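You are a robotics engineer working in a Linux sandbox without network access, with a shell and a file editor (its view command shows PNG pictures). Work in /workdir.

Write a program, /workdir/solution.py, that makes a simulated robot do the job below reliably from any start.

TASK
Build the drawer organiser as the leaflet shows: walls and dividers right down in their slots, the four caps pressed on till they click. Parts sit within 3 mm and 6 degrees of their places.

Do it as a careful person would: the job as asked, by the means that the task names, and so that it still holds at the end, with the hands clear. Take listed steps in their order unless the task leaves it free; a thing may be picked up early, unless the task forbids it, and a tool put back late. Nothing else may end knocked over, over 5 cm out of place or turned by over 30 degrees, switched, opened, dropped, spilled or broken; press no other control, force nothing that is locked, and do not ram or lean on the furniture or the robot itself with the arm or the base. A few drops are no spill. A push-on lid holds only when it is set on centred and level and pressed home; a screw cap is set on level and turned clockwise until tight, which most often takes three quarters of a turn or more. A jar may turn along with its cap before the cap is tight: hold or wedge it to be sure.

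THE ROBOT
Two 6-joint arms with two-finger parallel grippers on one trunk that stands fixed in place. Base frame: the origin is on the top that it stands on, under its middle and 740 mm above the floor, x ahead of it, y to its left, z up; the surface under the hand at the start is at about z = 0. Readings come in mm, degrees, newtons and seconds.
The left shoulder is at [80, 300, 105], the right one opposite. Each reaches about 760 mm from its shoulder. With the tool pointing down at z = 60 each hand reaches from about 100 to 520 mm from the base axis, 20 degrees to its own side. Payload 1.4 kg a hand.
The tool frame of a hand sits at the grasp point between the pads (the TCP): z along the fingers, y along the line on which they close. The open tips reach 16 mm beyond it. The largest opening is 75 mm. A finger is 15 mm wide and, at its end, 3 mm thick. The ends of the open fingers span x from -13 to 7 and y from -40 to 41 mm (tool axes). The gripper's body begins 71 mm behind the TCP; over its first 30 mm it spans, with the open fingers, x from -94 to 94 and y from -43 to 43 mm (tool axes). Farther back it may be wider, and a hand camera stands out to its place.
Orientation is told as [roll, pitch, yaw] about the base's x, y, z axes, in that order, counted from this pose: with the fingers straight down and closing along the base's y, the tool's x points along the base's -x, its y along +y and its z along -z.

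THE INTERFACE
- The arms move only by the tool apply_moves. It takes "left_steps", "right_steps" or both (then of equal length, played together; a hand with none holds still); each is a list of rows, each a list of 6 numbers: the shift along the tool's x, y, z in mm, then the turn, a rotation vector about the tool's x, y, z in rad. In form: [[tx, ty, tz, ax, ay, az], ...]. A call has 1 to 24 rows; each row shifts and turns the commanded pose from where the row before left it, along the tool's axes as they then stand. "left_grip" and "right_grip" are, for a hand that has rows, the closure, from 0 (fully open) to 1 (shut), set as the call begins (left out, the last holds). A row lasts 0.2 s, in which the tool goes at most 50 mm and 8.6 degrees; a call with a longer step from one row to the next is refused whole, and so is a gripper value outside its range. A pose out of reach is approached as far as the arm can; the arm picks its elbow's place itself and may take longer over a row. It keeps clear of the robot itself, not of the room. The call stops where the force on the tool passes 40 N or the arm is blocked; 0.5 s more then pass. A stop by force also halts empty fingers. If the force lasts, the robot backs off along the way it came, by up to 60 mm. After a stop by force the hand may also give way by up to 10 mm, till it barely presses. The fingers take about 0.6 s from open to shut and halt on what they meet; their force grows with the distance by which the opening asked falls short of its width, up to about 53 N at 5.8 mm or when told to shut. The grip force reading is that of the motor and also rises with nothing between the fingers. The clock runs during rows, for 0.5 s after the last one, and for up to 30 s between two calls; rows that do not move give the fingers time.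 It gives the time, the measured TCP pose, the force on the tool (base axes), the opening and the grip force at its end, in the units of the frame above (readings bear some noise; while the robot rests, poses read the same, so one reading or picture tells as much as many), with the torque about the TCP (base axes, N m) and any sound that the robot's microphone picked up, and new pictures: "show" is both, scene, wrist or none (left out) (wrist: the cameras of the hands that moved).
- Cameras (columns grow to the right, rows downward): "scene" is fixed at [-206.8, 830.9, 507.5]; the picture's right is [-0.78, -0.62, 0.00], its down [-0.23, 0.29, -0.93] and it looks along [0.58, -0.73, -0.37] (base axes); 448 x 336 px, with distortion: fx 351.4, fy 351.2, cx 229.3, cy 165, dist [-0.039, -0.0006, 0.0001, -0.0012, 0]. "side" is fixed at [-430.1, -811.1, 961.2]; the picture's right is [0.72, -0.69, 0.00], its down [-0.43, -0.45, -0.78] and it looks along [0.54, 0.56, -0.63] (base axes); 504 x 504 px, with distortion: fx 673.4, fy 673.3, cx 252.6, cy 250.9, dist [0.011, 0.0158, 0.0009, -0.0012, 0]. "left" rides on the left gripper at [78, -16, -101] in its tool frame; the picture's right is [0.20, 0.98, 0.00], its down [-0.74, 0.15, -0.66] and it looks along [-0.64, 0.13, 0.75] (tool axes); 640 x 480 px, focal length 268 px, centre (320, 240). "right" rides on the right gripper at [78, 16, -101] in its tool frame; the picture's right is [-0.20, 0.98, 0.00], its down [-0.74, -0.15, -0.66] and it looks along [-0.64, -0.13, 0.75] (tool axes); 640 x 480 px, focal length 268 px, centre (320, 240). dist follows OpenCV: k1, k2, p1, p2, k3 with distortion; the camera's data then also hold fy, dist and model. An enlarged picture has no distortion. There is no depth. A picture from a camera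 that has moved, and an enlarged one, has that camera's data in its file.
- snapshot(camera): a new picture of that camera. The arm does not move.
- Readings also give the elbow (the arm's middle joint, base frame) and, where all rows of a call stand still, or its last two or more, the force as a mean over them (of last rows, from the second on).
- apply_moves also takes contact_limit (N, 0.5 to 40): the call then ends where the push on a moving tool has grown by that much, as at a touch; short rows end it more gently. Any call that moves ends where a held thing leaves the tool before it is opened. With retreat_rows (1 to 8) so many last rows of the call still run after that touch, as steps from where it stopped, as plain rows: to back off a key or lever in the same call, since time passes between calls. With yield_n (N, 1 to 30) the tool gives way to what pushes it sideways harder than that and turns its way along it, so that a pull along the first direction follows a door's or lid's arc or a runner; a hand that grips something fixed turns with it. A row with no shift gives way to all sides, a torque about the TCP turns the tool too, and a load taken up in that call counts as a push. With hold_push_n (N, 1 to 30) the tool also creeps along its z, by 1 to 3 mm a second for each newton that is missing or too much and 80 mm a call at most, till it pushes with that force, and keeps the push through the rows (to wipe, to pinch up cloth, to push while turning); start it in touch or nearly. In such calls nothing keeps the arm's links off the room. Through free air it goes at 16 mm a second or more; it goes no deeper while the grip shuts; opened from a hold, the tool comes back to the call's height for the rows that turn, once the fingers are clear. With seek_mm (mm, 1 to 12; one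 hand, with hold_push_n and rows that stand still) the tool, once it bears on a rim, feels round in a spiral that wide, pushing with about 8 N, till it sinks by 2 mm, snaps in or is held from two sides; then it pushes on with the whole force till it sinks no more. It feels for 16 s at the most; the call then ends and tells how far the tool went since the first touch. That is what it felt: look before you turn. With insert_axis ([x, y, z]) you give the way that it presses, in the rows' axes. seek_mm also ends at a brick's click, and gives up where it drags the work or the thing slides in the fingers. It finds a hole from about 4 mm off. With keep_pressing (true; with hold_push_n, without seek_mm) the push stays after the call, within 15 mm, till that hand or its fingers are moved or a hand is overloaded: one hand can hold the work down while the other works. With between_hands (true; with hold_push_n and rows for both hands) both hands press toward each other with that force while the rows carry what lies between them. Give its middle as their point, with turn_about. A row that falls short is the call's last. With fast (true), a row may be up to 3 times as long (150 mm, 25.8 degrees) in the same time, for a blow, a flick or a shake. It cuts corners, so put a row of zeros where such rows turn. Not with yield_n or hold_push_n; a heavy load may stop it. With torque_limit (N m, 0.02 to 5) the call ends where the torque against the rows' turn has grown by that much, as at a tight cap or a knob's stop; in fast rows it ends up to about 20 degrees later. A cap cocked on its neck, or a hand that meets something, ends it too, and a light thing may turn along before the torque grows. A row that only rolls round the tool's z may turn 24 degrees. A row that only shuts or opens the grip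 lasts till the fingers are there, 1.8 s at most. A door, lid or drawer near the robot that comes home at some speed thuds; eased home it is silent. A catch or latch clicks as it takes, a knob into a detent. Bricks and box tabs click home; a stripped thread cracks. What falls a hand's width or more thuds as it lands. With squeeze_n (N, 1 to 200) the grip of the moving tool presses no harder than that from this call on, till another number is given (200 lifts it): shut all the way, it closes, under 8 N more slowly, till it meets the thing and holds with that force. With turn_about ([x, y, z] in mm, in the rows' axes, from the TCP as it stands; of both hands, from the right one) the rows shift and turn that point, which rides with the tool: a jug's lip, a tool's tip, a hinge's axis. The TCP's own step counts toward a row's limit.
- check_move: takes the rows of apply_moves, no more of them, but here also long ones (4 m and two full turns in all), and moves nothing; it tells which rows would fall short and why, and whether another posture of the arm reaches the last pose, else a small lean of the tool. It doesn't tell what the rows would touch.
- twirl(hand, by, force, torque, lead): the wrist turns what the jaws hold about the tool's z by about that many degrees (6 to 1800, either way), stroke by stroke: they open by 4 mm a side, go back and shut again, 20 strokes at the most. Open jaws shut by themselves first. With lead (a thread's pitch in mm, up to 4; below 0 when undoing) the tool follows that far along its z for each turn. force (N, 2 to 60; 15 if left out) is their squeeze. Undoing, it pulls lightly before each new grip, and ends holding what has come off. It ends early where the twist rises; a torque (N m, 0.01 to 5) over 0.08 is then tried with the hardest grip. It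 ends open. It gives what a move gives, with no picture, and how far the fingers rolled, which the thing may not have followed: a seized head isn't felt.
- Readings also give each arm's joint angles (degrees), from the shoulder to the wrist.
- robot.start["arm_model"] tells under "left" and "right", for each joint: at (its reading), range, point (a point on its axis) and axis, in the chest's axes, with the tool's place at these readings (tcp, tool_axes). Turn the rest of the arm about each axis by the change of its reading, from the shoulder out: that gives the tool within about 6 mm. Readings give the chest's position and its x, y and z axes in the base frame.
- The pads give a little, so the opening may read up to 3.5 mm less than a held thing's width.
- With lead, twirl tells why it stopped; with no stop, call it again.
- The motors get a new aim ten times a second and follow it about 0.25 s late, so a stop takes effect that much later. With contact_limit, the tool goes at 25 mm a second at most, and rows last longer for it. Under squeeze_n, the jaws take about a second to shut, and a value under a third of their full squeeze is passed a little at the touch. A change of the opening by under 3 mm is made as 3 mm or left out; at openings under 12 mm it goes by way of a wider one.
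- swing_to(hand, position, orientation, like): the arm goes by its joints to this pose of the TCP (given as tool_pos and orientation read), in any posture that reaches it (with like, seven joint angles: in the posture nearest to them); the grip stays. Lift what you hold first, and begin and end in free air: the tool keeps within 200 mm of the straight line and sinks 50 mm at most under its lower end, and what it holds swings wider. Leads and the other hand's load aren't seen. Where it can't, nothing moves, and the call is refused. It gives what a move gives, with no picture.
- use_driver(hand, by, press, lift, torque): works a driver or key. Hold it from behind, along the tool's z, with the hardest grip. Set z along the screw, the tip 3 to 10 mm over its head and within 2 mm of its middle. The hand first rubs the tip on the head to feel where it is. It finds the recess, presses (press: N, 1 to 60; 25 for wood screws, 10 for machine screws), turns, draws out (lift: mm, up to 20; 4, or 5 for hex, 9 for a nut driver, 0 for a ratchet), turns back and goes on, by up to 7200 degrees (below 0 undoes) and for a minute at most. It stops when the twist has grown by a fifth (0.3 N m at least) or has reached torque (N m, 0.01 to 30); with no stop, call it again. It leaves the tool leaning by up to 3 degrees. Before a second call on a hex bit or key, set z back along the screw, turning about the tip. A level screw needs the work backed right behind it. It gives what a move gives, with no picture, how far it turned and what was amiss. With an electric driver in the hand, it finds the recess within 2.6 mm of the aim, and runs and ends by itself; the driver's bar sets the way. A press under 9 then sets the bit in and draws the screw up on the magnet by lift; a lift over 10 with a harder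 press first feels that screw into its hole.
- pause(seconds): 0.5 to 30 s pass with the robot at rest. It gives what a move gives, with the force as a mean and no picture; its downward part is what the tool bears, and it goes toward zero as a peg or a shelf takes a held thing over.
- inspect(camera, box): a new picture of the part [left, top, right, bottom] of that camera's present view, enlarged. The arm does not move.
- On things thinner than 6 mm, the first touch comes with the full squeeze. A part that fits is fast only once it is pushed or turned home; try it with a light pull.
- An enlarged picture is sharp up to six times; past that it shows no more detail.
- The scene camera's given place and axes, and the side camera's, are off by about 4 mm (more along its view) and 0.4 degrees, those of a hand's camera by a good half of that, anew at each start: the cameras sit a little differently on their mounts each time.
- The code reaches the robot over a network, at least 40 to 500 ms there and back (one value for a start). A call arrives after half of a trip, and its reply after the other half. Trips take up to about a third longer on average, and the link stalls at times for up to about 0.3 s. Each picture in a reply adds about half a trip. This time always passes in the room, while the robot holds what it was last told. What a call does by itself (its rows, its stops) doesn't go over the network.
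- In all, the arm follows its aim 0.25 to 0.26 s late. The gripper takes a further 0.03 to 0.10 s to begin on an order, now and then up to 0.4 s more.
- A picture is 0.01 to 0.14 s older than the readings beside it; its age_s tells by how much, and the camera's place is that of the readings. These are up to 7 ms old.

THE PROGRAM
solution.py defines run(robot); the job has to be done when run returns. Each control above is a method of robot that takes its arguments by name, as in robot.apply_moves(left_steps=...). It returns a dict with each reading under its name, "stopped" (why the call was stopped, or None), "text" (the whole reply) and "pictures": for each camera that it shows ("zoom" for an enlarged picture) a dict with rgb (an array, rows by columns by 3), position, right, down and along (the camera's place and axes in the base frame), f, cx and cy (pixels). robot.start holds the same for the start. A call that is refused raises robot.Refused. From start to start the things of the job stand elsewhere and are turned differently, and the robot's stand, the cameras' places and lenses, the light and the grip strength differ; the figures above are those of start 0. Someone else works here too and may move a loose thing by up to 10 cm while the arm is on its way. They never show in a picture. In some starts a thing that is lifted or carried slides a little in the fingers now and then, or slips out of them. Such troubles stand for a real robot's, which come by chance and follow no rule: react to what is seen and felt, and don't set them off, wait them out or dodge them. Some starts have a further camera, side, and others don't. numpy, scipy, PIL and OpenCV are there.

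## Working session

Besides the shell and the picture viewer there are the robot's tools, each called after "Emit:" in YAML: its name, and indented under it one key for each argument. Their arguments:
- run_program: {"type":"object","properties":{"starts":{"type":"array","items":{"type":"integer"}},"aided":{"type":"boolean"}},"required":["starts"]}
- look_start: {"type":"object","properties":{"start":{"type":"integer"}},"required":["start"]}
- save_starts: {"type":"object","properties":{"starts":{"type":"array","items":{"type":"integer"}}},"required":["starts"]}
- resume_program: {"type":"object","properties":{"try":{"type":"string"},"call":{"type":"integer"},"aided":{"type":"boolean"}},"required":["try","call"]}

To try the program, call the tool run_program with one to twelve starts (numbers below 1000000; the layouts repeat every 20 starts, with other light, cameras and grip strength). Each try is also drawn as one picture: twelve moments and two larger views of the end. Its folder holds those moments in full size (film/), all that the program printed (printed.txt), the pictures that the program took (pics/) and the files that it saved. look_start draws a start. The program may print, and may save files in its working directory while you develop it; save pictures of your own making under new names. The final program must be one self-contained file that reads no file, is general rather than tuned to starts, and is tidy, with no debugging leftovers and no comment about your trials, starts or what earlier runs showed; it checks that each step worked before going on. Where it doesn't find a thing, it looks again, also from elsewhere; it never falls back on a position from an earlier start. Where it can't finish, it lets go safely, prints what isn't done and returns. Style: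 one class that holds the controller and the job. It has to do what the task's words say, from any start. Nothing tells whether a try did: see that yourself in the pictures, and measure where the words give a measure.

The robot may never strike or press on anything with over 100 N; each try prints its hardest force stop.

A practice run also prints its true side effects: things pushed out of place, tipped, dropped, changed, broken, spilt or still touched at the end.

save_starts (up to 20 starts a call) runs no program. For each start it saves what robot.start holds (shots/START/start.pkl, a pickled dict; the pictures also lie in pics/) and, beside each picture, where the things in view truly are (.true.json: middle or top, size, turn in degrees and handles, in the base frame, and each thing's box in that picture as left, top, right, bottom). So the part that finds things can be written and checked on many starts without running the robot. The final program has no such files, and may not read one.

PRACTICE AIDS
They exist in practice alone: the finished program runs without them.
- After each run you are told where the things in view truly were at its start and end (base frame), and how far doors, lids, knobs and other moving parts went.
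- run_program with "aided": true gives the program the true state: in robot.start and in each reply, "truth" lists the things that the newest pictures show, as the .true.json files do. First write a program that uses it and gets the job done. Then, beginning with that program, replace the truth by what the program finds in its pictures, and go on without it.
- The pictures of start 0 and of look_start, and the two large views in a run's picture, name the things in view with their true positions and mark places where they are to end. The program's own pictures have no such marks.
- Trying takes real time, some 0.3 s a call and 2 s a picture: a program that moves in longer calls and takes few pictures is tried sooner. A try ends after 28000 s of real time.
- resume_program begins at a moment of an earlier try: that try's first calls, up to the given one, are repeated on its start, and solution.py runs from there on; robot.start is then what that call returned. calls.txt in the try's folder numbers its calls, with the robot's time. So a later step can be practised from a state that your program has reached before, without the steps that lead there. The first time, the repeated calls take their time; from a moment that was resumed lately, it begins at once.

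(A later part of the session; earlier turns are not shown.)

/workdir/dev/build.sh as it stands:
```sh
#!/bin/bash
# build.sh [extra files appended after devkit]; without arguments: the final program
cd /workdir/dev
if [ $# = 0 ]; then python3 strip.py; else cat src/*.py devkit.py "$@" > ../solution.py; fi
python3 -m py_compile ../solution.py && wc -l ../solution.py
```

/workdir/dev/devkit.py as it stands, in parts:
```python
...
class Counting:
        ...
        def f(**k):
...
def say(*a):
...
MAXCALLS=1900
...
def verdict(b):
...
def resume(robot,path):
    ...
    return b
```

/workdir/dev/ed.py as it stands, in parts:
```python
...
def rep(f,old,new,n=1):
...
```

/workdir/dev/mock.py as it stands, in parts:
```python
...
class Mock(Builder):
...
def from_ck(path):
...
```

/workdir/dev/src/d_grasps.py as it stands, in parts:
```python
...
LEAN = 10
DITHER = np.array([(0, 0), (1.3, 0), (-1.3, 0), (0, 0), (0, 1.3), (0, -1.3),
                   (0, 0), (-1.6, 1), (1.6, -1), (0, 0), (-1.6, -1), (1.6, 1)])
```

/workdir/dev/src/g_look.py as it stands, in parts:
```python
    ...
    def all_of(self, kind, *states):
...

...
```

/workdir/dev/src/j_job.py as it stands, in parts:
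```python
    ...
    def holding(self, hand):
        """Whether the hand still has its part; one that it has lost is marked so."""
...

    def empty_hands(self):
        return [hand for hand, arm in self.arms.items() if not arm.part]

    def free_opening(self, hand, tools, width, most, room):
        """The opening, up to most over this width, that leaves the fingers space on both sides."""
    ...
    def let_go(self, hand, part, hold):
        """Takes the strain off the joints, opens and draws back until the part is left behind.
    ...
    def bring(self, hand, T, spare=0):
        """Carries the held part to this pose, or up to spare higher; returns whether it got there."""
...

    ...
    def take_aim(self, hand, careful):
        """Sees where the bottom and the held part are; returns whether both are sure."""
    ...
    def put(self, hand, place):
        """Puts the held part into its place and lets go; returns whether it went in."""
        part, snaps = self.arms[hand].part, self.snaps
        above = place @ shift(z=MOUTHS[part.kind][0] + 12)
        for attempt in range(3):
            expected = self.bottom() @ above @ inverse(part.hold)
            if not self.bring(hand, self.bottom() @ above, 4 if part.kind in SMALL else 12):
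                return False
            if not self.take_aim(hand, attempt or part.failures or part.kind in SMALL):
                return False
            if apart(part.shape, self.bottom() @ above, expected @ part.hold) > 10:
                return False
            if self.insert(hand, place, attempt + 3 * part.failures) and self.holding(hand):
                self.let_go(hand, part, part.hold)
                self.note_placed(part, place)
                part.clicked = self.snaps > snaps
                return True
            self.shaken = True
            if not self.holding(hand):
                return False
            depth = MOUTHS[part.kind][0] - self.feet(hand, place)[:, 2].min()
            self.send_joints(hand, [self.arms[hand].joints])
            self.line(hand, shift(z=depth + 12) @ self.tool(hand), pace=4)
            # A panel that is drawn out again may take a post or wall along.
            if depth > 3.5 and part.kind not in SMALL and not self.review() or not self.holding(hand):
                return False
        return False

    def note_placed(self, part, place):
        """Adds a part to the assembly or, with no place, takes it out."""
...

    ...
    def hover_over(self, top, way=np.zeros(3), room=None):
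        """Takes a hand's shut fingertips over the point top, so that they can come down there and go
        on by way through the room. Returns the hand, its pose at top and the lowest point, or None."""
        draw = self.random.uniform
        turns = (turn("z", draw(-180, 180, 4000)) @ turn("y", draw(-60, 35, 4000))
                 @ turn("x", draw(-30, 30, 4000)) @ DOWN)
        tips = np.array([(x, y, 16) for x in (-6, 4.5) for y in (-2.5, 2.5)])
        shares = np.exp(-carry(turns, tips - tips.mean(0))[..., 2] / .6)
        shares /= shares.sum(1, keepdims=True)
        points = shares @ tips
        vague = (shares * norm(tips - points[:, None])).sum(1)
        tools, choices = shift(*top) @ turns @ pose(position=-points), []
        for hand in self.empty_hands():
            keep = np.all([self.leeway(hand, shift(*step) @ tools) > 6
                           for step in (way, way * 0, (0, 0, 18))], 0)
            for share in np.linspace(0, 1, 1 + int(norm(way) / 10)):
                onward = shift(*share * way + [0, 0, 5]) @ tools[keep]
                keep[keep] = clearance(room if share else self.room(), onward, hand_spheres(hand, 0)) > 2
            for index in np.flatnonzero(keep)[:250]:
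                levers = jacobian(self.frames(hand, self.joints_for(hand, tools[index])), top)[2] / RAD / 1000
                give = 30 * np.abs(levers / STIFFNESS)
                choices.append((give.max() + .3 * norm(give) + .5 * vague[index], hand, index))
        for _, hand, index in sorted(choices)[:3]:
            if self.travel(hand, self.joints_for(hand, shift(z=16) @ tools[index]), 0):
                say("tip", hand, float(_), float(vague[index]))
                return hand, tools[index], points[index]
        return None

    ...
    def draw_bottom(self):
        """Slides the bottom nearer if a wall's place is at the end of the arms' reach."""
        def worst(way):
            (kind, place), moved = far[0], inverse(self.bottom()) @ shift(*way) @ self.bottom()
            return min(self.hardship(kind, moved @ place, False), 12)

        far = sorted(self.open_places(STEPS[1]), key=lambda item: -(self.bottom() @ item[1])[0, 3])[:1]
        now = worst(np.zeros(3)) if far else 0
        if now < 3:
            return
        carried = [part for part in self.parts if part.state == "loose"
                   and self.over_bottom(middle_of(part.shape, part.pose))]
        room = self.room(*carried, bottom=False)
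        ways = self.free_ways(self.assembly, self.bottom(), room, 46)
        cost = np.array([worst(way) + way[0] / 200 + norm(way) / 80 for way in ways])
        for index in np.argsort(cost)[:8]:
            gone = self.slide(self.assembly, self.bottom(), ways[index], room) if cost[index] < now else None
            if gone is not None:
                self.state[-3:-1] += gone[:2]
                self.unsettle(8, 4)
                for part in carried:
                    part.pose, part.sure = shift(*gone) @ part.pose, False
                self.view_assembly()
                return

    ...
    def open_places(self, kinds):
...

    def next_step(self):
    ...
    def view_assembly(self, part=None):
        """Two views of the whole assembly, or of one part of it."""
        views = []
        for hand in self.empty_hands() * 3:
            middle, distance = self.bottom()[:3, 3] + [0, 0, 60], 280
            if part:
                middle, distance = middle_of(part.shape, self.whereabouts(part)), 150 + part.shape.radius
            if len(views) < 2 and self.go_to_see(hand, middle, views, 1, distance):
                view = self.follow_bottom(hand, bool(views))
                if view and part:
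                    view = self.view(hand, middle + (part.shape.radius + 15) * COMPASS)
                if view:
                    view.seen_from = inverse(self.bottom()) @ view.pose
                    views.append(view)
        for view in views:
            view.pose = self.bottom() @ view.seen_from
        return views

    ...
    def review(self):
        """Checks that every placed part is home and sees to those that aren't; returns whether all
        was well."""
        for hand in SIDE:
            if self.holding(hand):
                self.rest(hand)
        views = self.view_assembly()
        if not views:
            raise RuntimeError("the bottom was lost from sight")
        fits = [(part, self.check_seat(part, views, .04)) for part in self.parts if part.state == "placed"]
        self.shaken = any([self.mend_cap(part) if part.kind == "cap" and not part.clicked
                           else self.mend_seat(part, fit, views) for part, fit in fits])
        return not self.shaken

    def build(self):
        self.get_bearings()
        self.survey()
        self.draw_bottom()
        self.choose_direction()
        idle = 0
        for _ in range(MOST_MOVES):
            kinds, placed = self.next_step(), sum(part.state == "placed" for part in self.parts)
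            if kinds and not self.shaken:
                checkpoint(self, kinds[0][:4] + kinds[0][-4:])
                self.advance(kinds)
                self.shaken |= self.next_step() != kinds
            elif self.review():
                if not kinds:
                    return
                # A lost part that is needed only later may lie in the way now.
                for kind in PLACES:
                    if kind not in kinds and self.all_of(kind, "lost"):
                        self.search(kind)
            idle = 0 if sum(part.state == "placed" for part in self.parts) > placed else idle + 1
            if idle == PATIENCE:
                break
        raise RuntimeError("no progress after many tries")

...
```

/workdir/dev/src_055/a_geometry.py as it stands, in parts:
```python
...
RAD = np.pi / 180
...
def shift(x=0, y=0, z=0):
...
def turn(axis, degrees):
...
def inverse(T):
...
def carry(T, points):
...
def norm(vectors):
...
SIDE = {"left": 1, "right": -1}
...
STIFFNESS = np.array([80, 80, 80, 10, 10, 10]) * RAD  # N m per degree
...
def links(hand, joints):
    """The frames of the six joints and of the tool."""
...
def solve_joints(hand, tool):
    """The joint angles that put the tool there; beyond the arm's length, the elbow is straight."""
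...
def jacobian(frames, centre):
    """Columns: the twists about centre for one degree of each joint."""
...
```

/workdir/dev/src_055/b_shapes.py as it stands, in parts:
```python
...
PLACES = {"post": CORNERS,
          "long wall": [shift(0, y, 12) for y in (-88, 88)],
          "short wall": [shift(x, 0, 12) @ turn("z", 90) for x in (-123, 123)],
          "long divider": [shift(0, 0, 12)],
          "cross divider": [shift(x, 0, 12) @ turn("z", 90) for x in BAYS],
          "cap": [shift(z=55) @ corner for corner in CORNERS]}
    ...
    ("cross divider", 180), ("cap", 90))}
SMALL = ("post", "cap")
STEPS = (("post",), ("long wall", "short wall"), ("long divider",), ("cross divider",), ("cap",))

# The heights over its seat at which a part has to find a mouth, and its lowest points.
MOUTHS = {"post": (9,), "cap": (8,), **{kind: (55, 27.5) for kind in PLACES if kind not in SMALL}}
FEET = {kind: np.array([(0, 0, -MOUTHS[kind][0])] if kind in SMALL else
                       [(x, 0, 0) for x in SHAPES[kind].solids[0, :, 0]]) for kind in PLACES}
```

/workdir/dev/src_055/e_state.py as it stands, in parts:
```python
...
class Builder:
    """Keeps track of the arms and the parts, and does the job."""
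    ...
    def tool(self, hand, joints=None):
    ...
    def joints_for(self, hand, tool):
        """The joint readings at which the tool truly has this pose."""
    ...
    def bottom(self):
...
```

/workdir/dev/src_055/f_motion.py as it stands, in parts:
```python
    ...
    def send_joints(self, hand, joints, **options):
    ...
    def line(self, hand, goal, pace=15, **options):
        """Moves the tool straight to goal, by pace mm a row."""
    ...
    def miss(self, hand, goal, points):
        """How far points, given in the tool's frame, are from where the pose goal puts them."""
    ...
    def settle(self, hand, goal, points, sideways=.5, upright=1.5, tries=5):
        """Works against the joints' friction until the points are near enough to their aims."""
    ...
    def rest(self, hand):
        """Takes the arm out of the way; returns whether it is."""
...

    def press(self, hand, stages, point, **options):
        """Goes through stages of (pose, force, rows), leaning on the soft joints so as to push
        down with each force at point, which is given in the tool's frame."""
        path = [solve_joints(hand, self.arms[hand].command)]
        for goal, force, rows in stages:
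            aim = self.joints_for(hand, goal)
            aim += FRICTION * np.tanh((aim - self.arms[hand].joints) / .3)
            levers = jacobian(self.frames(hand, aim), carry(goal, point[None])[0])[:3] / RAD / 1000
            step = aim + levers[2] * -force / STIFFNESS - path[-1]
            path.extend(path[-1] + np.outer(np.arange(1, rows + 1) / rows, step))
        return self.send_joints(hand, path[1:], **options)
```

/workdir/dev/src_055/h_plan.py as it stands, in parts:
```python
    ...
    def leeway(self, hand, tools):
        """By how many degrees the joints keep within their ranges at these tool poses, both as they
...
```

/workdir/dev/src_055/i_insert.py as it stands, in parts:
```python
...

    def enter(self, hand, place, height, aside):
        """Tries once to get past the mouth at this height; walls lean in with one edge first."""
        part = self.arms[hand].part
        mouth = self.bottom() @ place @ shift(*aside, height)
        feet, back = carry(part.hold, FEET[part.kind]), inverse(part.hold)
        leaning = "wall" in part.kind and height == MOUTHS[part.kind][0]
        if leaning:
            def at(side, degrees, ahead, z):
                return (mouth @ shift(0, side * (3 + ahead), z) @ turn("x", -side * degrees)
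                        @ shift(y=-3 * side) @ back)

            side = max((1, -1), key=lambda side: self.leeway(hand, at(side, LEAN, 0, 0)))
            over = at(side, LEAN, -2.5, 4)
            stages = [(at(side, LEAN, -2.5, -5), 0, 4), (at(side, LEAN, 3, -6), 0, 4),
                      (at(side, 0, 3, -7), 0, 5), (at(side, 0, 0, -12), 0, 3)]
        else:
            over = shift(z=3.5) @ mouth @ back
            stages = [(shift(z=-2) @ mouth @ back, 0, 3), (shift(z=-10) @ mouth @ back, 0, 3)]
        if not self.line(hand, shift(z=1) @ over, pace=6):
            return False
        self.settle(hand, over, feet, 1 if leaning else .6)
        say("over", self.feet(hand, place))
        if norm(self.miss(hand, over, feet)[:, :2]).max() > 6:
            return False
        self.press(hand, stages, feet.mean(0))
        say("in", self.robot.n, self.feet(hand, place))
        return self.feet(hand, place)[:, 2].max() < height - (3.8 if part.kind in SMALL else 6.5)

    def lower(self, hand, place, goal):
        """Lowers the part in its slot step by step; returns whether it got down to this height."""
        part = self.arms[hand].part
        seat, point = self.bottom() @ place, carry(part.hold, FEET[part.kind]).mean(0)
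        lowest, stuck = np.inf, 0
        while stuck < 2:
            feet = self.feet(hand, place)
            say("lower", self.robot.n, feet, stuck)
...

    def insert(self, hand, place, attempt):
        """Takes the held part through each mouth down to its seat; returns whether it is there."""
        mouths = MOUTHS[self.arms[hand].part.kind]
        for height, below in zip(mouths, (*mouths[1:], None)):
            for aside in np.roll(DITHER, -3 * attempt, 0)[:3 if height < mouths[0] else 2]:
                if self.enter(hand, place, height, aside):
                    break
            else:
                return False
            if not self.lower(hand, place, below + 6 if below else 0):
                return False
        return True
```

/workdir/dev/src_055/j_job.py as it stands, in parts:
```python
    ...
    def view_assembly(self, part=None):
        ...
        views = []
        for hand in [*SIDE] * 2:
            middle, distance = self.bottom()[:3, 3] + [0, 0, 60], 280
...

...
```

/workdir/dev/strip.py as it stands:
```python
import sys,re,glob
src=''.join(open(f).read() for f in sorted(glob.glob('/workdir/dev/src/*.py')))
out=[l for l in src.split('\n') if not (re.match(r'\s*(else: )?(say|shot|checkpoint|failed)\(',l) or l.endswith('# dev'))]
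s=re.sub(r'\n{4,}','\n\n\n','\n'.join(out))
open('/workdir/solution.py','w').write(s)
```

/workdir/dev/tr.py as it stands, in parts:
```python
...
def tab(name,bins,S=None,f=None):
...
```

```bash
cd /workdir/dev; grep -n "STIFFNESS\|FRICTION" src/a_geometry.py src/b_shapes.py src/e_state.py | head; grep -n -A8 "def jacobian" src/*.py; cat > tr5.py <<'EOF'
from dbg import *
from tr import R,tab
import collections
for r in R:
    T=np.array(r['tool']); U,_,V=np.linalg.svd(T[:3,:3]); T[:3,:3]=U@V
    j=solve_joints(r['hand'],T); p=(T@np.array(r['hold']))[:3,3]
    J=jacobian(links(r['hand'],j),p)[:3]/RAD/1000
    C=(J/STIFFNESS)@J.T; Rm=np.array(r['R']); C=Rm.T@C@Rm
    r['C']=C; r['rx']=C[0,2]/C[2,2]; r['ry']=C[1,2]/C[2,2]*r['side']
S=[r for r in R if abs(r['ox'])<1.3 and r['oy']<1.5 and r['op']<2 and abs(r['oz'])<2]
print(np.percentile([r['C'][2,2] for r in S],[5,50,95]),np.percentile([r['C'][0,0] for r in S],[5,50,95]),np.percentile([r['C'][1,1] for r in S],[5,50,95]))
tab('ry',[-.6,-.3,-.1,.1,.3,.6],S); tab('|rx|',[.1,.2,.35,.5,.8],S,lambda r:abs(r['rx']))
G=collections.defaultdict(list)
for r in S: G[r['run'],r['key'],r['kind'],r['hand']].append(r)
for k,v in G.items():
    print(*k,len(v),'ok %.2f'%np.mean([r['ok'] for r in v]),'rx %.2f ry(+) %.2f'%(v[0]['rx'],v[0]['ry']*v[0]['side']),'mx ok %.1f fail'%np.mean([r['mx'] for r in v if r['ok']]),np.round([r['mx'] for r in v if not r['ok']],1),' y end ok %.1f'%np.mean([np.mean(r['end'],0)[1] for r in v if r['ok']]),'side+ %.2f(%d) side- %.2f(%d)'%tuple(x for s in (1,-1) for x in (np.mean([r['ok'] for r in v if r['side']==s] or [np.nan]),sum(r['side']==s for r in v))))
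EOF
python3 tr5.py
```

```text
src/a_geometry.py:93:STIFFNESS = np.array([80, 80, 80, 10, 10, 10]) * RAD  # N m per degree
src/a_geometry.py:94:FRICTION = .2  # degrees by which a joint trails its command
src/a_geometry.py:142:def jacobian(frames, centre):
src/a_geometry.py-143-    """Columns: the twists about centre for one degree of each joint."""
src/a_geometry.py-144-    return np.array([screws(frame, centre)[:, 3 + axis]
src/a_geometry.py-145-                     for frame, axis in zip(frames, JOINT_AXES)]).T
src/a_geometry.py-146-
src/a_geometry.py-147-
src/a_geometry.py-148-def weight_levers(hand, joints):
src/a_geometry.py-149-    """How far the hand's weight acts from each joint's axis, in metres."""
src/a_geometry.py-150-    frames = links(hand, joints)
[0.08 0.17 0.4 ] [0.3  0.43 0.5 ] [0.33 0.46 0.54]
ry       <-0.6:47%(19)  <-0.3:78%(359)  <-0.1:87%(149)  <0.1:53%(28)  <0.3:77%(40)  <0.6:80%(73)  >:77%(9)
|rx|     <0.1:75%(8)  <0.2:88%(18)  <0.35:83%(132)  <0.5:80%(235)  <0.8:74%(207)  >:75%(77)
start420 [123.   0.] short wall right 22 ok 0.73 rx 0.34 ry(+) -0.48 mx ok 0.1 fail [2.  0.8 1.8 1.3 1.9 0.3]  y end ok 0.2 side+ 0.71(21) side- 1.00(1)
start420 [ 0. 88.] long wall left 21 ok 1.00 rx 0.26 ry(+) -0.42 mx ok -0.6 fail []  y end ok 0.0 side+ 1.00(17) side- 1.00(4)
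start420 [-123.    0.] short wall right 6 ok 0.83 rx 0.33 ry(+) -0.27 mx ok -0.4 fail [-0.3]  y end ok 0.4 side+ 1.00(1) side- 0.80(5)
start420 [  0. -88.] long wall left 19 ok 0.79 rx 0.47 ry(+) -0.30 mx ok -0.7 fail [ 3.7  0.8 -0.8  1.6]  y end ok 0.4 side+ 0.79(19) side- nan(0)
start421 [-123.    0.] short wall left 21 ok 0.71 rx 0.54 ry(+) 0.39 mx ok -0.1 fail [6.6 3.9 0.5 1.3 1.1 0.7]  y end ok -0.3 side+ 1.00(7) side- 0.57(14)
start421 [ 0. 88.] long wall left 20 ok 0.50 rx -0.44 ry(+) 0.39 mx ok 0.5 fail [-3.  -1.1 -1.  -1.8  0.2 -1.4 -0.8 -1.5 -4.3  1.3]  y end ok 0.2 side+ nan(0) side- 0.50(20)
start421 [123.   0.] short wall right 22 ok 0.82 rx 0.59 ry(+) -0.36 mx ok -0.6 fail [-1.  -1.3 -0.1 -0.8]  y end ok -0.1 side+ 0.80(15) side- 0.86(7)
start421 [  0. -88.] long wall left 24 ok 0.96 rx -0.38 ry(+) 0.39 mx ok 0.9 fail [-2.2]  y end ok -0.1 side+ 0.80(5) side- 1.00(19)
start423 [ 0. 88.] long wall right 21 ok 0.90 rx -0.56 ry(+) 0.43 mx ok -0.0 fail [-1.8 -0.4]  y end ok 0.2 side+ nan(0) side- 0.90(21)
start423 [-123.    0.] short wall right 19 ok 0.68 rx 0.46 ry(+) 0.41 mx ok 0.6 fail [2.8 5.1 3.7 2.8 2.6 0.7]  y end ok -0.0 side+ 1.00(1) side- 0.67(18)
start423 [123.   0.] short wall right 15 ok 0.93 rx 0.30 ry(+) 0.24 mx ok -0.6 fail [1.4]  y end ok 0.2 side+ 1.00(5) side- 0.90(10)
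start423 [  0. -88.] long wall left 21 ok 1.00 rx 0.33 ry(+) 0.25 mx ok 0.5 fail []  y end ok -0.7 side+ 1.00(1) side- 1.00(20)
start424 [-123.    0.] short wall right 16 ok 1.00 rx -0.41 ry(+) 0.36 mx ok 0.9 fail []  y end ok 0.1 side+ nan(0) side- 1.00(16)
start424 [  0. -88.] long wall right 17 ok 0.82 rx -0.68 ry(+) -0.45 mx ok 0.8 fail [2.  1.2 0.2]  y end ok 0.0 side+ 0.75(12) side- 1.00(5)
start424 [ 0. 88.] long wall right 17 ok 0.88 rx -1.11 ry(+) -0.21 mx ok 0.7 fail [-2.5 -2.4]  y end ok 0.1 side+ 1.00(9) side- 0.75(8)
start424 [123.   0.] short wall right 20 ok 0.40 rx -0.53 ry(+) -0.37 mx ok -0.0 fail [-2.9 -1.7  1.5 -4.2 -2.7 -3.4 -1.9 -2.8 -0.8 -2.9 -3.1 -3.1]  y end ok 0.8 side+ 0.40(5) side- 0.40(15)
start426 [-123.    0.] short wall right 21 ok 0.86 rx 0.22 ry(+) -0.42 mx ok 0.4 fail [1.8 0.4 3. ]  y end ok 0.2 side+ 0.86(21) side- nan(0)
start426 [123.   0.] short wall right 22 ok 0.73 rx 0.09 ry(+) -0.64 mx ok 0.8 fail [-0.3  2.4  1.6 -0.4  0.7  3.6]  y end ok 0.6 side+ 0.64(14) side- 0.88(8)
start426 [  0. -88.] long wall right 20 ok 0.65 rx -0.75 ry(+) -0.44 mx ok 0.3 fail [ 0.9 -2.1 -0.5 -1.2 -4.9 -6.8 -4.7]  y end ok 0.2 side+ 0.70(10) side- 0.60(10)
start426 [ 0. 88.] long wall right 19 ok 0.58 rx -1.16 ry(+) -0.09 mx ok 0.4 fail [ 0.5  0.9 -1.7 -5.5 -1.3 -0.5 -1.8 -0.6]  y end ok 1.1 side+ 0.40(10) side- 0.78(9)
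start428 [-123.    0.] short wall left 13 ok 0.62 rx 0.45 ry(+) 0.24 mx ok -1.0 fail [ 0.4  1.7 -0.8  1.5  2.1]  y end ok 0.6 side+ 0.50(2) side- 0.64(11)
start428 [123.   0.] short wall right 17 ok 0.41 rx -0.25 ry(+) -0.58 mx ok -0.0 fail [ 0.6  0.4  1.   0.6  1.2  1.8  0.9 -0.8  0.5  0.9]  y end ok 1.6 side+ 0.40(15) side- 0.50(2)
start428 [  0. -88.] long wall right 14 ok 0.71 rx -0.90 ry(+) -0.39 mx ok 1.1 fail [-1.3 -2.7 -0.8 -4. ]  y end ok 0.1 side+ 0.71(7) side- 0.71(7)
start428 [ 0. 88.] long wall right 13 ok 0.62 rx -1.08 ry(+) -0.05 mx ok -0.4 fail [-0.9 -2.3 -4.8 -8.4 -5.1]  y end ok 0.5 side+ 0.73(11) side- 0.00(2)
start430 [-123.    0.] short wall right 16 ok 1.00 rx -0.40 ry(+) 0.36 mx ok -0.0 fail []  y end ok -0.6 side+ nan(0) side- 1.00(16)
start430 [  0. -88.] long wall right 14 ok 1.00 rx -0.84 ry(+) -0.46 mx ok 1.5 fail []  y end ok -0.4 side+ 1.00(5) side- 1.00(9)
start433 [-123.    0.] short wall left 11 ok 0.82 rx 0.44 ry(+) 0.34 mx ok 0.1 fail [4.6 8.1]  y end ok 0.7 side+ 1.00(1) side- 0.80(10)
start433 [  0. -88.] long wall left 18 ok 0.83 rx -0.31 ry(+) 0.34 mx ok -0.4 fail [ 0.5 -1.7 -1.7]  y end ok -0.4 side+ 1.00(1) side- 0.82(17)
start433 [123.   0.] short wall right 16 ok 0.94 rx -0.07 ry(+) -0.29 mx ok 0.1 fail [4.8]  y end ok -0.3 side+ 0.93(15) side- 1.00(1)
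start433 [ 0. 88.] long wall right 15 ok 0.67 rx -0.79 ry(+) -0.28 mx ok 0.2 fail [-4.8 -4.6 -3.4 -4.5 -5.5]  y end ok 1.6 side+ 0.86(7) side- 0.50(8)
start436 [  0. -88.] long wall left 18 ok 0.78 rx -0.44 ry(+) -0.39 mx ok 0.2 fail [-1.6 -0.1 -1.4 -2.1]  y end ok -0.1 side+ 0.78(18) side- nan(0)
start436 [123.   0.] short wall right 21 ok 0.71 rx 0.42 ry(+) 0.38 mx ok 0.5 fail [2.5 2.3 2.5 2.6 2.8 1.2]  y end ok 0.8 side+ nan(0) side- 0.71(21)
start436 [ 0. 88.] long wall left 23 ok 0.91 rx -0.42 ry(+) -0.27 mx ok -0.2 fail [-6.4 -4.8]  y end ok 0.0 side+ 0.95(19) side- 0.75(4)
start436 [-123.    0.] short wall right 13 ok 0.85 rx 0.29 ry(+) 0.23 mx ok 0.3 fail [-1.9  3.2]  y end ok -0.7 side+ 1.00(3) side- 0.80(10)
start437 [-123.    0.] short wall right 13 ok 0.85 rx 0.37 ry(+) -0.24 mx ok -0.3 fail [3.2 1.7]  y end ok -0.6 side+ 0.85(13) side- nan(0)
start437 [ 0. 88.] long wall left 20 ok 0.90 rx -0.57 ry(+) 0.31 mx ok 0.4 fail [-1.9 -2.8]  y end ok -0.0 side+ nan(0) side- 0.90(20)
start437 [123.   0.] short wall right 21 ok 0.71 rx 0.52 ry(+) -0.30 mx ok -0.1 fail [ 4.6  7.5  4.4  0.2 -2.9  1.2]  y end ok -0.2 side+ 0.70(20) side- 1.00(1)
start437 [  0. -88.] long wall left 18 ok 0.83 rx -0.54 ry(+) 0.18 mx ok 0.7 fail [ 1.5 -4.4  1.2]  y end ok 0.2 side+ 0.80(5) side- 0.85(13)
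```

```bash
cd /workdir/dev; cat ed.py
cat > /tmp/e1.py <<'EOF'
import sys; sys.path.insert(0,'/workdir/dev')
from ed import *
rep('b_shapes','''SMALL = ("post", "cap")
STEPS = (("post",), ("long wall", "short wall"), ("long divider",), ("cross divider",), ("cap",))''',
'''SMALL, WALLS = ("post", "cap"), ("long wall", "short wall")
STEPS = (("post",), WALLS, ("long divider",), ("cross divider",), ("cap",))''')
rep('b_shapes','''MOUTHS = {"post": (9,), "cap": (8,), **{kind: (55, 27.5) for kind in PLACES if kind not in SMALL}}''',
'''MOUTHS = {"post": (9,), "cap": (8,), "long wall": (55,), "short wall": (55,),
          "long divider": (55, 27.5), "cross divider": (55, 27.5)}''')
rep('j_job','self.open_places(STEPS[1])','self.open_places(WALLS)')
rep('f_motion','''    def press(self, hand, stages, point, **options):
''','''    def levers(self, hand, tool, point):
        """How far an upright push at a point, given in the tool's frame, acts from each joint, in metres."""
        frames = self.frames(hand, self.joints_for(hand, tool))
        return jacobian(frames, carry(tool, point[None])[0])[2] / RAD / 1000

    def press(self, hand, stages, point):
''')
rep('f_motion','''            levers = jacobian(self.frames(hand, aim), carry(goal, point[None])[0])[:3] / RAD / 1000
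            step = aim + levers[2] * -force / STIFFNESS - path[-1]
''','''            step = aim - force * self.levers(hand, goal, point) / STIFFNESS - path[-1]
''')
rep('f_motion','return self.send_joints(hand, path[1:], **options)','return self.send_joints(hand, path[1:])')
rep('j_job','''                levers = jacobian(self.frames(hand, self.joints_for(hand, tools[index])), top)[2] / RAD / 1000
                give = 30 * np.abs(levers / STIFFNESS)
''','''                give = 30 * np.abs(self.levers(hand, tools[index], points[index]) / STIFFNESS)
''')
s=open('/workdir/dev/src/i_insert.py').read()
a,b=s.index('    def enter('),s.index('    def lower(')
s=s[:a]+'''    def line_up(self, hand, over, within):
        """Holds the part just over a mouth; returns whether it is near enough to try."""
        part = self.arms[hand].part
        feet = carry(part.hold, FEET[part.kind])
        if not self.line(hand, shift(z=1) @ over, pace=6):
            return False
        self.settle(hand, over, feet, within)
        say("over", self.miss(hand, over, feet))
        return norm(self.miss(hand, over, feet)[:, :2]).max() < 6

    def enter(self, hand, place, height, aside):
        """Tries once to get straight past the mouth at this height."""
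        part = self.arms[hand].part
        mouth = self.bottom() @ place @ shift(*aside, height) @ inverse(part.hold)
        if not self.line_up(hand, shift(z=3.5) @ mouth, .6):
            return False
        self.press(hand, [(shift(z=z) @ mouth, 0, 3) for z in (-2, -10)],
                   carry(part.hold, FEET[part.kind]).mean(0))
        say("in", self.robot.n, self.feet(hand, place))
        return self.feet(hand, place)[:, 2].max() < height - (3.8 if part.kind in SMALL else 6.5)

    def lean_in(self, hand, place, height, aside):
        """Tries once to get a wall into its grooves: it leans, so that one edge finds them first."""
        def at(side, degrees, ahead, z):
            return (self.bottom() @ place @ shift(aside[1], side * (3 + aside[0] + ahead), height + z)
                    @ turn("x", -side * degrees) @ shift(y=-3 * side) @ inverse(part.hold))

        part = self.arms[hand].part
        point = carry(part.hold, FEET[part.kind]).mean(0)
        side = max((1, -1), key=lambda side: self.leeway(hand, at(side, LEAN, 0, 0)))
        if not self.line_up(hand, at(side, LEAN, -2, 4), .7):
            return False
        # Sent straight down against the posts, the soft arm would veer; a force keeps it in place.
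        force = 4 / (1000 * RAD * (self.levers(hand, self.tool(hand), point) ** 2 / STIFFNESS).sum())
        self.press(hand, [(at(side, LEAN, -2, -1), 0, 3), (at(side, LEAN, -2, -1), force, 2),
                          (at(side, LEAN, 3, -1.5), force, 4), (at(side, 0, 2, -2.5), force, 5)], point)
        say("mid", self.robot.n, side, float(force), self.feet(hand, place))
        if self.feet(hand, place)[:, 2].max() < height - 1.3:
            self.press(hand, [(at(side, 0, 0, -12), 0, 3)], point)
        say("in", self.robot.n, self.feet(hand, place))
        return self.feet(hand, place)[:, 2].max() < height - 7.5

'''+s[b:]
a=s.index('    def insert(')
s=s[:a]+'''    def insert(self, hand, place, attempt):
        """Takes the held part through each mouth down to its seat; returns whether it is there."""
        kind = self.arms[hand].part.kind
        mouths = MOUTHS[kind]
        for height, below in zip(mouths, (*mouths[1:], None)):
            if kind in WALLS:
                entered = self.lean_in(hand, place, height, DITHER[attempt % len(DITHER)])
            else:
                asides = np.roll(DITHER, -3 * attempt, 0)[:3 if height < mouths[0] else 2]
                entered = any(self.enter(hand, place, height, aside) for aside in asides)
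            if not (entered and self.lower(hand, place, below + 6 if below else 0)):
                return False
        return True

    def lodged(self, hand, place):
        """Whether a held panel is so far in that drawing it out could lift the assembly."""
        def deep():
            return self.holding(hand) and self.feet(hand, place)[:, 2].max() < MOUTHS[kind][-1] - 9

        kind = self.arms[hand].part.kind
        if kind in SMALL or not deep():
            return False
        self.take_aim(hand, True)
        say("LODGED", self.robot.n, self.holding(hand) and self.feet(hand, place))
        return deep()
'''
open('/workdir/dev/src/i_insert.py','w').write(s)
rep('j_job','''            if self.insert(hand, place, attempt + 3 * part.failures) and self.holding(hand):
                self.let_go(hand, part, part.hold)
                self.note_placed(part, place)
                part.clicked = self.snaps > snaps
                return True
            self.shaken = True
            if not self.holding(hand):
                return False
            depth = MOUTHS[part.kind][0] - self.feet(hand, place)[:, 2].min()
            self.send_joints(hand, [self.arms[hand].joints])
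            self.line(hand, shift(z=depth + 12) @ self.tool(hand), pace=4)
            # A panel that is drawn out again may take a post or wall along.
            if depth > 3.5 and part.kind not in SMALL and not self.review() or not self.holding(hand):
                return False
''','''            seated = self.insert(hand, place, attempt + 3 * part.failures)
            self.shaken |= not seated
            if not seated:
                self.send_joints(hand, [self.arms[hand].joints])
            if self.holding(hand) and (seated or self.lodged(hand, place)):
                self.let_go(hand, part, part.hold)
                self.note_placed(part, place)
                part.clicked = self.snaps > snaps
                return True
            if self.holding(hand):
                rise = MOUTHS[part.kind][0] + 12 - self.feet(hand, place)[:, 2].min()
                self.line(hand, shift(z=rise) @ self.tool(hand), pace=4)
            if not self.holding(hand):
                return False
''')
rep('j_job','''    def empty_hands(self):
        return [hand for hand, arm in self.arms.items() if not arm.part]

''','')
rep('j_job','for hand in self.empty_hands():','for hand in SIDE:')
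rep('j_job','for hand in self.empty_hands() * 3:','for hand in [*SIDE] * 2:')
rep('j_job','''        for hand in SIDE:
            if self.holding(hand):
                self.rest(hand)
        views = self.view_assembly()
''','''        views = self.view_assembly()
''')
rep('j_job','            if kinds and not self.shaken:\n','            if kinds and (not self.shaken or any(self.holding(hand) for hand in SIDE)):\n')
EOF
python3 /tmp/e1.py && ./build.sh && python3 lint.py; grep -n "press(" src/*.py | cut -c1-170; sed -n '/def build/,/def stand_back/p' src/j_job.py; sed -n '/def witness/,/^    def [a-v]/p' src/g_look.py; sed -n '/def blockers/,/^    def [c-z]/p' src/g_look.py;  sed -n '/def follow_bottom/,/^    def [g-z]/p' src/g_look.py
```

```text
# tiny patch helper: rep(file, old, new)
def rep(f,old,new,n=1):
    p='/workdir/dev/src/'+f+'.py' if '.' not in f else '/workdir/dev/'+f
    s=open(p).read(); assert s.count(old)>=1,(f,old[:70]); assert n==0 or s.count(old)==n,(f,s.count(old),old[:70]); open(p,'w').write(s.replace(old,new))
def cut(f,a,b,new):
    p='/workdir/dev/src/'+f+'.py'; s=open(p).read(); assert s.count(a)==1,(f,a); i=s.index(a); j=s.index(b,i+1) if b else len(s); open(p,'w').write(s[:i]+new+s[j:])
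2522 ../solution.py
unused globals {'make_grasps', 'run', '_'}
unused attrs {None, '__init__'}
unknown self attrs set()
src/f_motion.py:194:    def press(self, hand, stages, point):
src/i_insert.py:27:        self.press(hand, [(shift(z=z) @ mouth, 0, 3) for z in (-2, -10)],
src/i_insert.py:45:        self.press(hand, [(at(side, LEAN, -2, -1), 0, 3), (at(side, LEAN, -2, -1), force, 2),
src/i_insert.py:49:            self.press(hand, [(at(side, 0, 0, -12), 0, 3)], point)
src/i_insert.py:68:            if not self.press(hand, [(step @ inverse(part.hold), 0, 4)], point):
src/j_job.py:115:        self.press(hand, [(shift(z=-3) @ goal, 0, 5)], feet.mean(0))
src/j_job.py:241:            self.press(hand, [(goal, 3, 3)], point)
src/j_job.py:243:                if self.snaps > snaps or not self.press(hand, [(goal, force, 4 if force < 30 else 1)], point):
src/j_job.py:246:            self.press(hand, [(goal, 0, 4)], point)
    def build(self):
        self.get_bearings()
        self.survey()
        self.draw_bottom()
        self.choose_direction()
        idle = 0
        for _ in range(MOST_MOVES):
            kinds, placed = self.next_step(), sum(part.state == "placed" for part in self.parts)
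            if kinds and (not self.shaken or any(self.holding(hand) for hand in SIDE)):
                checkpoint(self, kinds[0][:4] + kinds[0][-4:])
                self.advance(kinds)
                self.shaken |= self.next_step() != kinds
            elif self.review():
                if not kinds:
                    return
                # A lost part that is needed only later may lie in the way now.
                for kind in PLACES:
                    if kind not in kinds and self.all_of(kind, "lost"):
                        self.search(kind)
            idle = 0 if sum(part.state == "placed" for part in self.parts) > placed else idle + 1
            if idle == PATIENCE:
                break
        raise RuntimeError("no progress after many tries")

    def stand_back(self):
    def witness(self, hand):
        """Takes the other hand to where it sees the held part across this hand's line of sight."""
        part, tool = self.arms[hand].part, self.tool(hand)
        feet = FEET[part.kind]
        spots = carry(tool @ part.hold, np.vstack([feet, feet + [0, 0, 5], part.shape.middle]))
        joints, ways, cost = self.outlooks(OTHER[hand], spots, (40, 80), (160, 520))
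        sight = self.camera(hand)[:3, 3] - spots.mean(0)
        cost = (cost + norm(ways) / 200 + 6 * (ways @ sight / norm(sight) / norm(ways)) ** 2
                - 1.5 * np.abs(ways @ tool[:3, 1]) / norm(ways))
        say("witness", np.sort(cost)[:1], ways[np.argsort(cost)[:1]])
        return any(cost[index] < 50 and self.travel(OTHER[hand], joints[index], 0)
                   for index in np.argsort(cost)[:3])

    def near(self, point, distance):
    def blockers(self, part=None):
        """The (shape, pose) pairs that can hide a part."""
        return [(self.assembly, self.bottom()), *self.racks,
                *((other.shape, other.pose) for other in self.parts
                  if other.state == "loose" and other is not part)]

    def follow_bottom(self, hand, just_seen=False):
    def follow_bottom(self, hand, just_seen=False):
        """Calibrates by a new view from this hand, looking wider and wider for a bottom that was
        moved; returns the view, or None."""
        before, view = self.doubt.copy(), self.view(hand)
        for distance, degrees in ((0, 0) if just_seen else (1, .4), (5, 2), (20, 6), (50, 15)):
            self.unsettle(distance, degrees)
            start = self.state[-3:].copy()  # dev
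            if self.calibrate([view]):
                say("plate", hand, distance, self.state[-3:] - start)
                shot(self, [view], [(self.assembly, self.bottom())] + self.in_hands(), "plate")
                return view
            self.doubt = before.copy()
        say("NO PLATE", hand)
        shot(self, [view], [(self.assembly, self.bottom())] + self.in_hands(), "noplate")
        return None

    def over_bottom(self, point):
```

```bash
cd /workdir/dev; grep -n "checkpoint" ../runs/055_start410/say.txt; sed -n '/^PLAN 8[0-9][0-9]/,/checkpoint longider/p' ../runs/055_start410/say.txt | grep -v "^calibrate\|^plate" | cut -c1-170 | tail -50; sed -n 955,960p ../runs/055_start410/calls.txt | cut -c1-200; grep -n "^95[6-9] " ../runs/055_start410/log.txt | cut -c1-150
```

```text
40:checkpoint postpost 235 t6 cpu30 mb427
178:checkpoint longwall 561 t15 cpu57 mb427
379:checkpoint longider 958 t29 cpu71 mb427
423:checkpoint crosider 1041 t32 cpu75 mb427
583:checkpoint capcap 1300 t40 cpu88 mb427
1011:checkpoint end 2295 t69 cpu237 mb562
lower 838 [-0.5  0.7 16.9 -0.5  0.4 16.4] 0
lower 839 [0.3 0.4 5.8 0.3 0.  5.6] 0
lower 840 [-0.1  1.2  1.1 -0.1  0.3  1.2] 0
PLAN 845 long wall loose [295. 203.   7.] -> [ 0. 88.] right put 2.34 t25 cpu66 mb427
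sight long wall right q 0.67 144 [-0.1  3.7 -0.3 -0.1 -2.2  0.1]
grip miss [ 0.7 -0.   0.3]
width 5.30
PLAN 855 long wall held [296. 206.   7.] -> [ 0. 88.] right put 1.35 t25 cpu66 mb427
hold 1 0.72 0.72 89 mv 2.18  [-0.3  0.2 -0.4 -0.5  0.2  0.3]
over [-0.2  2.7 60.8 -0.2  2.4 60.3]
in 864 [-1.9  0.8 49.2 -1.9  0.2 46.5]
over [ 1.6  1.6 58.4  1.6  2.8 59.5]
in 868 [ 0.7 -1.3 46.9  0.7 -1.9 46. ]
lower 868 [ 0.7 -1.3 46.9  0.7 -1.9 46. ] 0
lower 869 [-0.5 -1.  40.6 -0.5 -1.5 38.9] 0
lower 870 [-1.3 -1.8 39.5 -1.3 -2.3 37.3] 0
lower 871 [-1.4 -1.6 37.8 -1.4 -2.2 36.5] 1
witness [0.1] [ -0.6 213.6 106.1]
hold 2 0.12 0.77 281 mv 23.78 SLID [ 8.6 -0.3 -4.8  1.  10.5 -0.1]
FAILED 884
PLAN 884 long wall held [296. 206.   7.] -> [ 0. 88.] right hand over 17.57 t26 cpu68 mb427
hold 1 0.80 0.87 77 mv 1.11  [-0.1  0.  -0.1 -0.1  0.1 -0. ]
sight long wall left q 0.82 213 [ 0.  -0.2  0.7  0.4 -0.3 -0.1]
grip miss [ 0.3 -0.5  0.5]
width 54.00
PLAN 905 long wall held [445. -64. 109.] -> [ 0. 88.] left hand over 9.88 t27 cpu69 mb427
hold 1 0.92 0.92 147 mv 0.56  [ 0.  -0.1  0.3  0.1  0.1 -0.1]
sight long wall right q 0.88 244 [ 0.2 -0.2 -0.2  0.4  0.   0.3]
grip miss [-0.4  0.1 -0.2]
width 5.30
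PLAN 925 long wall held [429.  40. 129.] -> [ 0. 88.] right put 0.94 t28 cpu69 mb427
hold 1 0.86 0.84 82 mv 0.52  [ 0.4  0.3  0.3  0.  -0.2  0.2]
over [-0.5 -2.7 59.6 -0.5 -2.3 58.6]
in 933 [-3.   1.9 43.8 -3.  -1.  41.6]
lower 933 [-3.   1.9 43.8 -3.  -1.  41.6] 0
lower 934 [-1.7  0.7 36.7 -1.7 -0.9 35.4] 0
over [-1.2  0.5 33.3 -1.2 -0.1 31.9]
in 941 [ 0.9  0.5 14.2  0.9  0.  14.5]
lower 941 [ 0.9  0.5 14.2  0.9  0.  14.5] 0
lower 942 [-0.6  0.3  5.1 -0.6 -0.   5. ] 0
lower 943 [-2.2 -0.3  2.1 -2.3 -0.3 -0. ] 0
seat long wall 0.88 0.88 355 [-0.1  0.3]
seat long wall 0.78 0.75 416 [-0.2 -0. ]
seat short wall 0.69 0.64 194 [-0.2  0.2]
seat short wall 0.92 0.93 129 [0.4 0.1]
seat post 0.70 0.66 53 [0.]
seat post 0.69 0.69 141 [0.]
seat post 0.59 0.67 291 [-0.2]
seat post 0.78 0.79 227 [0.6]
checkpoint longider 958 t29 cpu71 mb427
955 1557.5 s apply_moves
956 1557.6 s check_move
957 1561.9 s apply_moves
958 1562.0 s snapshot
959 1563.5 s check_move
960 1568.8 s apply_moves
956:956 check every row is in reach
957:957 apply_moves right rows 18 pos [273.3, -242.0, 148.9] F [0.3, -0.4, 0.4] M [-0.02, -0.02, -0.01] w 0.0 J [-15.8, -6.6, 0.0, 116.1, 72.9, 49.3, 
958:958 snapshot  taken
959:959 check every row is in reach
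```

```bash
cd /workdir/dev; cat > ex9.py <<'EOF'
import json
TRIALS=10
def trial(s,hand,place,rng,n,key):
    part=s.arms[hand].part; height=55
    mouth=s.bottom()@place@shift(0,0,height)
    feet,back=carry(part.hold,FEET[part.kind]),inverse(part.hold); point=feet.mean(0)
    def at(side,degrees,ahead,z,x=0):
        return mouth@shift(x,side*(3+ahead),z)@turn('x',-side*degrees)@shift(y=-3*side)@back
    P=dict(L=10,share=float(rng.choice([0,.5,1,1,1.3])),aL=float(rng.choice([-2.5,-1.5])),a2=float(rng.choice([2,4])),wig=0,base=0)
    side=max((1,-1),key=lambda d:s.leeway(hand,at(d,10,0,0))); L=10; aL=P['aL']; P['side']=side
    over=at(side,L,aL,4)
    if not s.line(hand,shift(z=1)@over,pace=6): return
    P['settled']=int(s.settle(hand,over,feet,.7))
    R=(s.bottom()@place)[:3,:3]
    P['over']=(s.miss(hand,over,feet)@R).round(2).tolist()
    F=4*P['share']/(1000*RAD*(s.levers(hand,s.tool(hand),point)**2/STIFFNESS).sum()); d=4*(1-P['share']); P['F']=F
    if P['share']>1: d=0
    st=[(at(side,L,aL,-1),0,3),(at(side,L,aL,-1-d),F,2),(at(side,L,P['a2'],-1.5-d),F,4),(at(side,0,P['a2']-1,-2.5-d),F,5)]
    if norm(s.miss(hand,over,feet)[:,:2]).max()<6:
        s.press(hand,st,point); P['mid']=s.feet(hand,place).round(2).tolist()
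        if s.feet(hand,place)[:,2].max()<54.2: s.press(hand,[(at(side,0,0,-12),0,3)],point)
        P['end']=s.feet(hand,place).round(2).tolist()
    P.update(n=n,key=key,kind=part.kind,hand=hand,call=s.robot.n,tool=s.tool(hand).round(3).tolist(),hold=part.hold.round(3).tolist(),bottom=s.state[-3:].round(2).tolist(),R=R.round(3).tolist())
    open('trials.txt','a').write(json.dumps({k:(v.item() if hasattr(v,'item') else v) for k,v in P.items()})+'\n')
    depth=height-s.feet(hand,place)[:,2].min()
    s.send_joints(hand,[s.arms[hand].joints])
    s.line(hand,shift(z=depth+12)@s.tool(hand),pace=5)
    return 'end' in P and max(P['end'][0][2],P['end'][1][2])<47.5
STUCK={0:('long wall',32),1:('short wall',20),2:('long divider',12),3:('cross divider',12),4:('long wall',8)}
def run(robot):
    if robot.start['time']>100:
        b=resume(robot,'/workdir/runs/055_start410/ck_longider.pkl'); b.shaken=True; b.draw_bottom=lambda:0
        for p in b.parts: p.pushes=0
        advance=Builder.advance
        def adv(s,kinds):
            if 'cross divider' in kinds: raise RuntimeError('experiment over')
            return advance(s,kinds)
        Builder.advance=adv
        try: b.run()
        finally: verdict(b)
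        return
    start=int(os.getcwd().split('start')[-1])
    b=Builder(Counting(robot)); b.random=np.random.default_rng(start); rng=np.random.default_rng(start+7)
    insert=Builder.insert; lower=Builder.lower; done={}; stuck=[STUCK[start%5]]
    def ins(s,hand,place,attempt):
        part=s.arms[hand].part; key=str(place[:2,3].round())
        if 'wall' in part.kind:
            while done.get(key,0)<TRIALS:
                n=done[key]=done.get(key,0)+1
                ok=trial(s,hand,place,rng,n,key)
                if not s.holding(hand): return False
                careful=not ok and n%2==0 or n==TRIALS
                if n%5==0: s.bring(hand,s.bottom()@place@shift(z=67),12)
                if not s.holding(hand) or not s.take_aim(hand,careful): return False
        return insert(s,hand,place,attempt)
    def low(s,hand,place,goal):
        if stuck and goal==0 and s.arms[hand].part.kind==stuck[0][0]:
            lower(s,hand,place,stuck.pop()[1]); say('INJECTED stuck',s.robot.n); return False
        return lower(s,hand,place,goal)
    Builder.insert=ins; Builder.lower=low
    try: b.run()
    finally: verdict(b)
MAXFAIL=20; MAXCALLS=3000
EOF
./build.sh ex9.py; cat > t9.py <<'EOF'
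from mock import *
import dbg, json, os
src=open('ex9.py').read()
os.makedirs('/tmp/t8',exist_ok=True); os.chdir('/tmp/t8')
b=from_ck('/workdir/runs/055_start400/ck_longwall.pkl')
g=dbg.__dict__; exec(src.split('def run(robot)')[0],g)
rng=np.random.default_rng(1)
insert=Builder.insert; lower=Builder.lower; stuck=[('long divider',12),('long wall',32)]
def ins(s,hand,place,attempt):
    if 'wall' in s.arms[hand].part.kind:
        for n in range(2): g['trial'](s,hand,place,rng,n,'k')
    return insert(s,hand,place,attempt)
def low(s,hand,place,goal):
    if stuck and goal==0 and s.arms[hand].part.kind==stuck[-1][0]:
        lower(s,hand,place,stuck.pop()[1]); print('INJ'); return False
    return lower(s,hand,place,goal)
Builder.insert=ins; Builder.lower=low
seat=Mock.check_seat; k=[0]
def cs(s,part,views,lead):
    if part.kind=='post' and s.next_step()==('long divider',) and k[0]<6:
        if part is s.all_of('post','placed')[0]:
            k[0]+=1; print('raised',k[0]); return Record(quality=.7,count=99,height=9,misses=np.array([[3,1,9.]]),pose=shift(3,1,9)@s.bottom()@part.place)
    return seat(s,part,views,lead)
Mock.check_seat=cs
b.get_bearings=b.survey=b.choose_direction=b.draw_bottom=lambda:0
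b.run()
print([json.loads(l)['F'] for l in open('trials.txt')])
EOF
rm -rf /tmp/t8; timeout 500 python3 t9.py 2>&1 | tail -60 | cut -c1-200
```

```text
2697 ../solution.py
PLAN 480 short wall loose [ 334. -245.    7.] -> [123.   0.] right put 1.85  cpu 1
PLAN 486 short wall held [ 334. -245.    7.] -> [123.   0.] right put 1.22  cpu 1
PLAN 512 long wall loose [228. 258.   8.] -> [ 0. 88.] left put 1.45  cpu 2
PLAN 519 long wall held [228. 258.   8.] -> [ 0. 88.] left put 0.90  cpu 2
INJ
PLAN 541 short wall loose [ 325. -292.    8.] -> [-123.    0.] right put 1.32  cpu 2
PLAN 548 short wall held [ 325. -292.    8.] -> [-123.    0.] right put 0.81  cpu 2
PLAN 570 long wall loose [274. 258.   8.] -> [  0. -88.] left put 3.18  cpu 2
PLAN 577 long wall held [274. 258.   8.] -> [  0. -88.] left put 2.53  cpu 3
raised 1
raised 2
NUDGE 36.22 [-5.8 -1.9 -0. ] 17.16 17.16 16.85 cpu 3
raised 3
raised 4
raised 5
raised 6
NUDGE 36.22 [-5.8 -1.9 -0. ] 17.16 17.16 16.79 cpu 4
PLAN 618 long divider loose [320. 258.   8.] -> [0. 0.] left put 1.82  cpu 4
PLAN 625 long divider held [320. 258.   8.] -> [0. 0.] left put 1.16  cpu 4
INJ
PLAN 643 cross divider loose [ 316. -339.    8.] -> [45.8  0. ] right put 1.64  cpu 5
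PLAN 650 cross divider held [ 316. -339.    8.] -> [45.8  0. ] right put 1.00  cpu 5
PLAN 662 cross divider loose [ 308. -386.    8.] -> [-16.   0.] right put 1.52  cpu 5
PLAN 668 cross divider held [ 308. -386.    8.] -> [-16.   0.] right put 0.87  cpu 5
PLAN 680 cross divider loose [ 299. -434.    9.] -> [-70.2   0. ] right put 1.48  cpu 6
PLAN 686 cross divider held [ 299. -434.    9.] -> [-70.2   0. ] right put 0.83  cpu 6
PLAN 698 cap loose [449. 228.  18.] -> [123.  88.] left put 4.17  cpu 6
PLAN 706 cap held [449. 228.  18.] -> [123.  88.] left put 1.61  cpu 7
PLAN 725 cap loose [450. 290.  18.] -> [123. -88.] left set down 9.14  cpu 11
PLAN 732 cap held [450. 290.  18.] -> [123. -88.] left set down 7.03  cpu 14
PLAN 740 cap loose [276.  62.   8.] -> [123. -88.] right put 2.51  cpu 14
PLAN 748 cap held [276.  62.   8.] -> [123. -88.] right put 1.75  cpu 14
PLAN 763 cap loose [499. 160.  12.] -> [-123.  -88.] left hand over 16.32  cpu 17
PLAN 771 cap held [499. 160.  12.] -> [-123.  -88.] left hand over 14.43  cpu 19
PLAN 781 cap held [389.  32. 138.] -> [-123.  -88.] right put 2.02  cpu 19
PLAN 796 cap loose [416. 363.  17.] -> [-123.   88.] left put 3.30  cpu 20
PLAN 803 cap held [416. 363.  17.] -> [-123.   88.] left put 1.29  cpu 20
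The organiser is built.
[1.104613621732336, 1.4318783893405571, 1.9320660450975364, 0.7376683637488374, 1.1844703345916714, 2.368099222814094, 0.0, 0.743655923423922]
```

```bash
cd /workdir/dev; rm -rf src_057; cp -r src src_057
```

```text
(no output)
```

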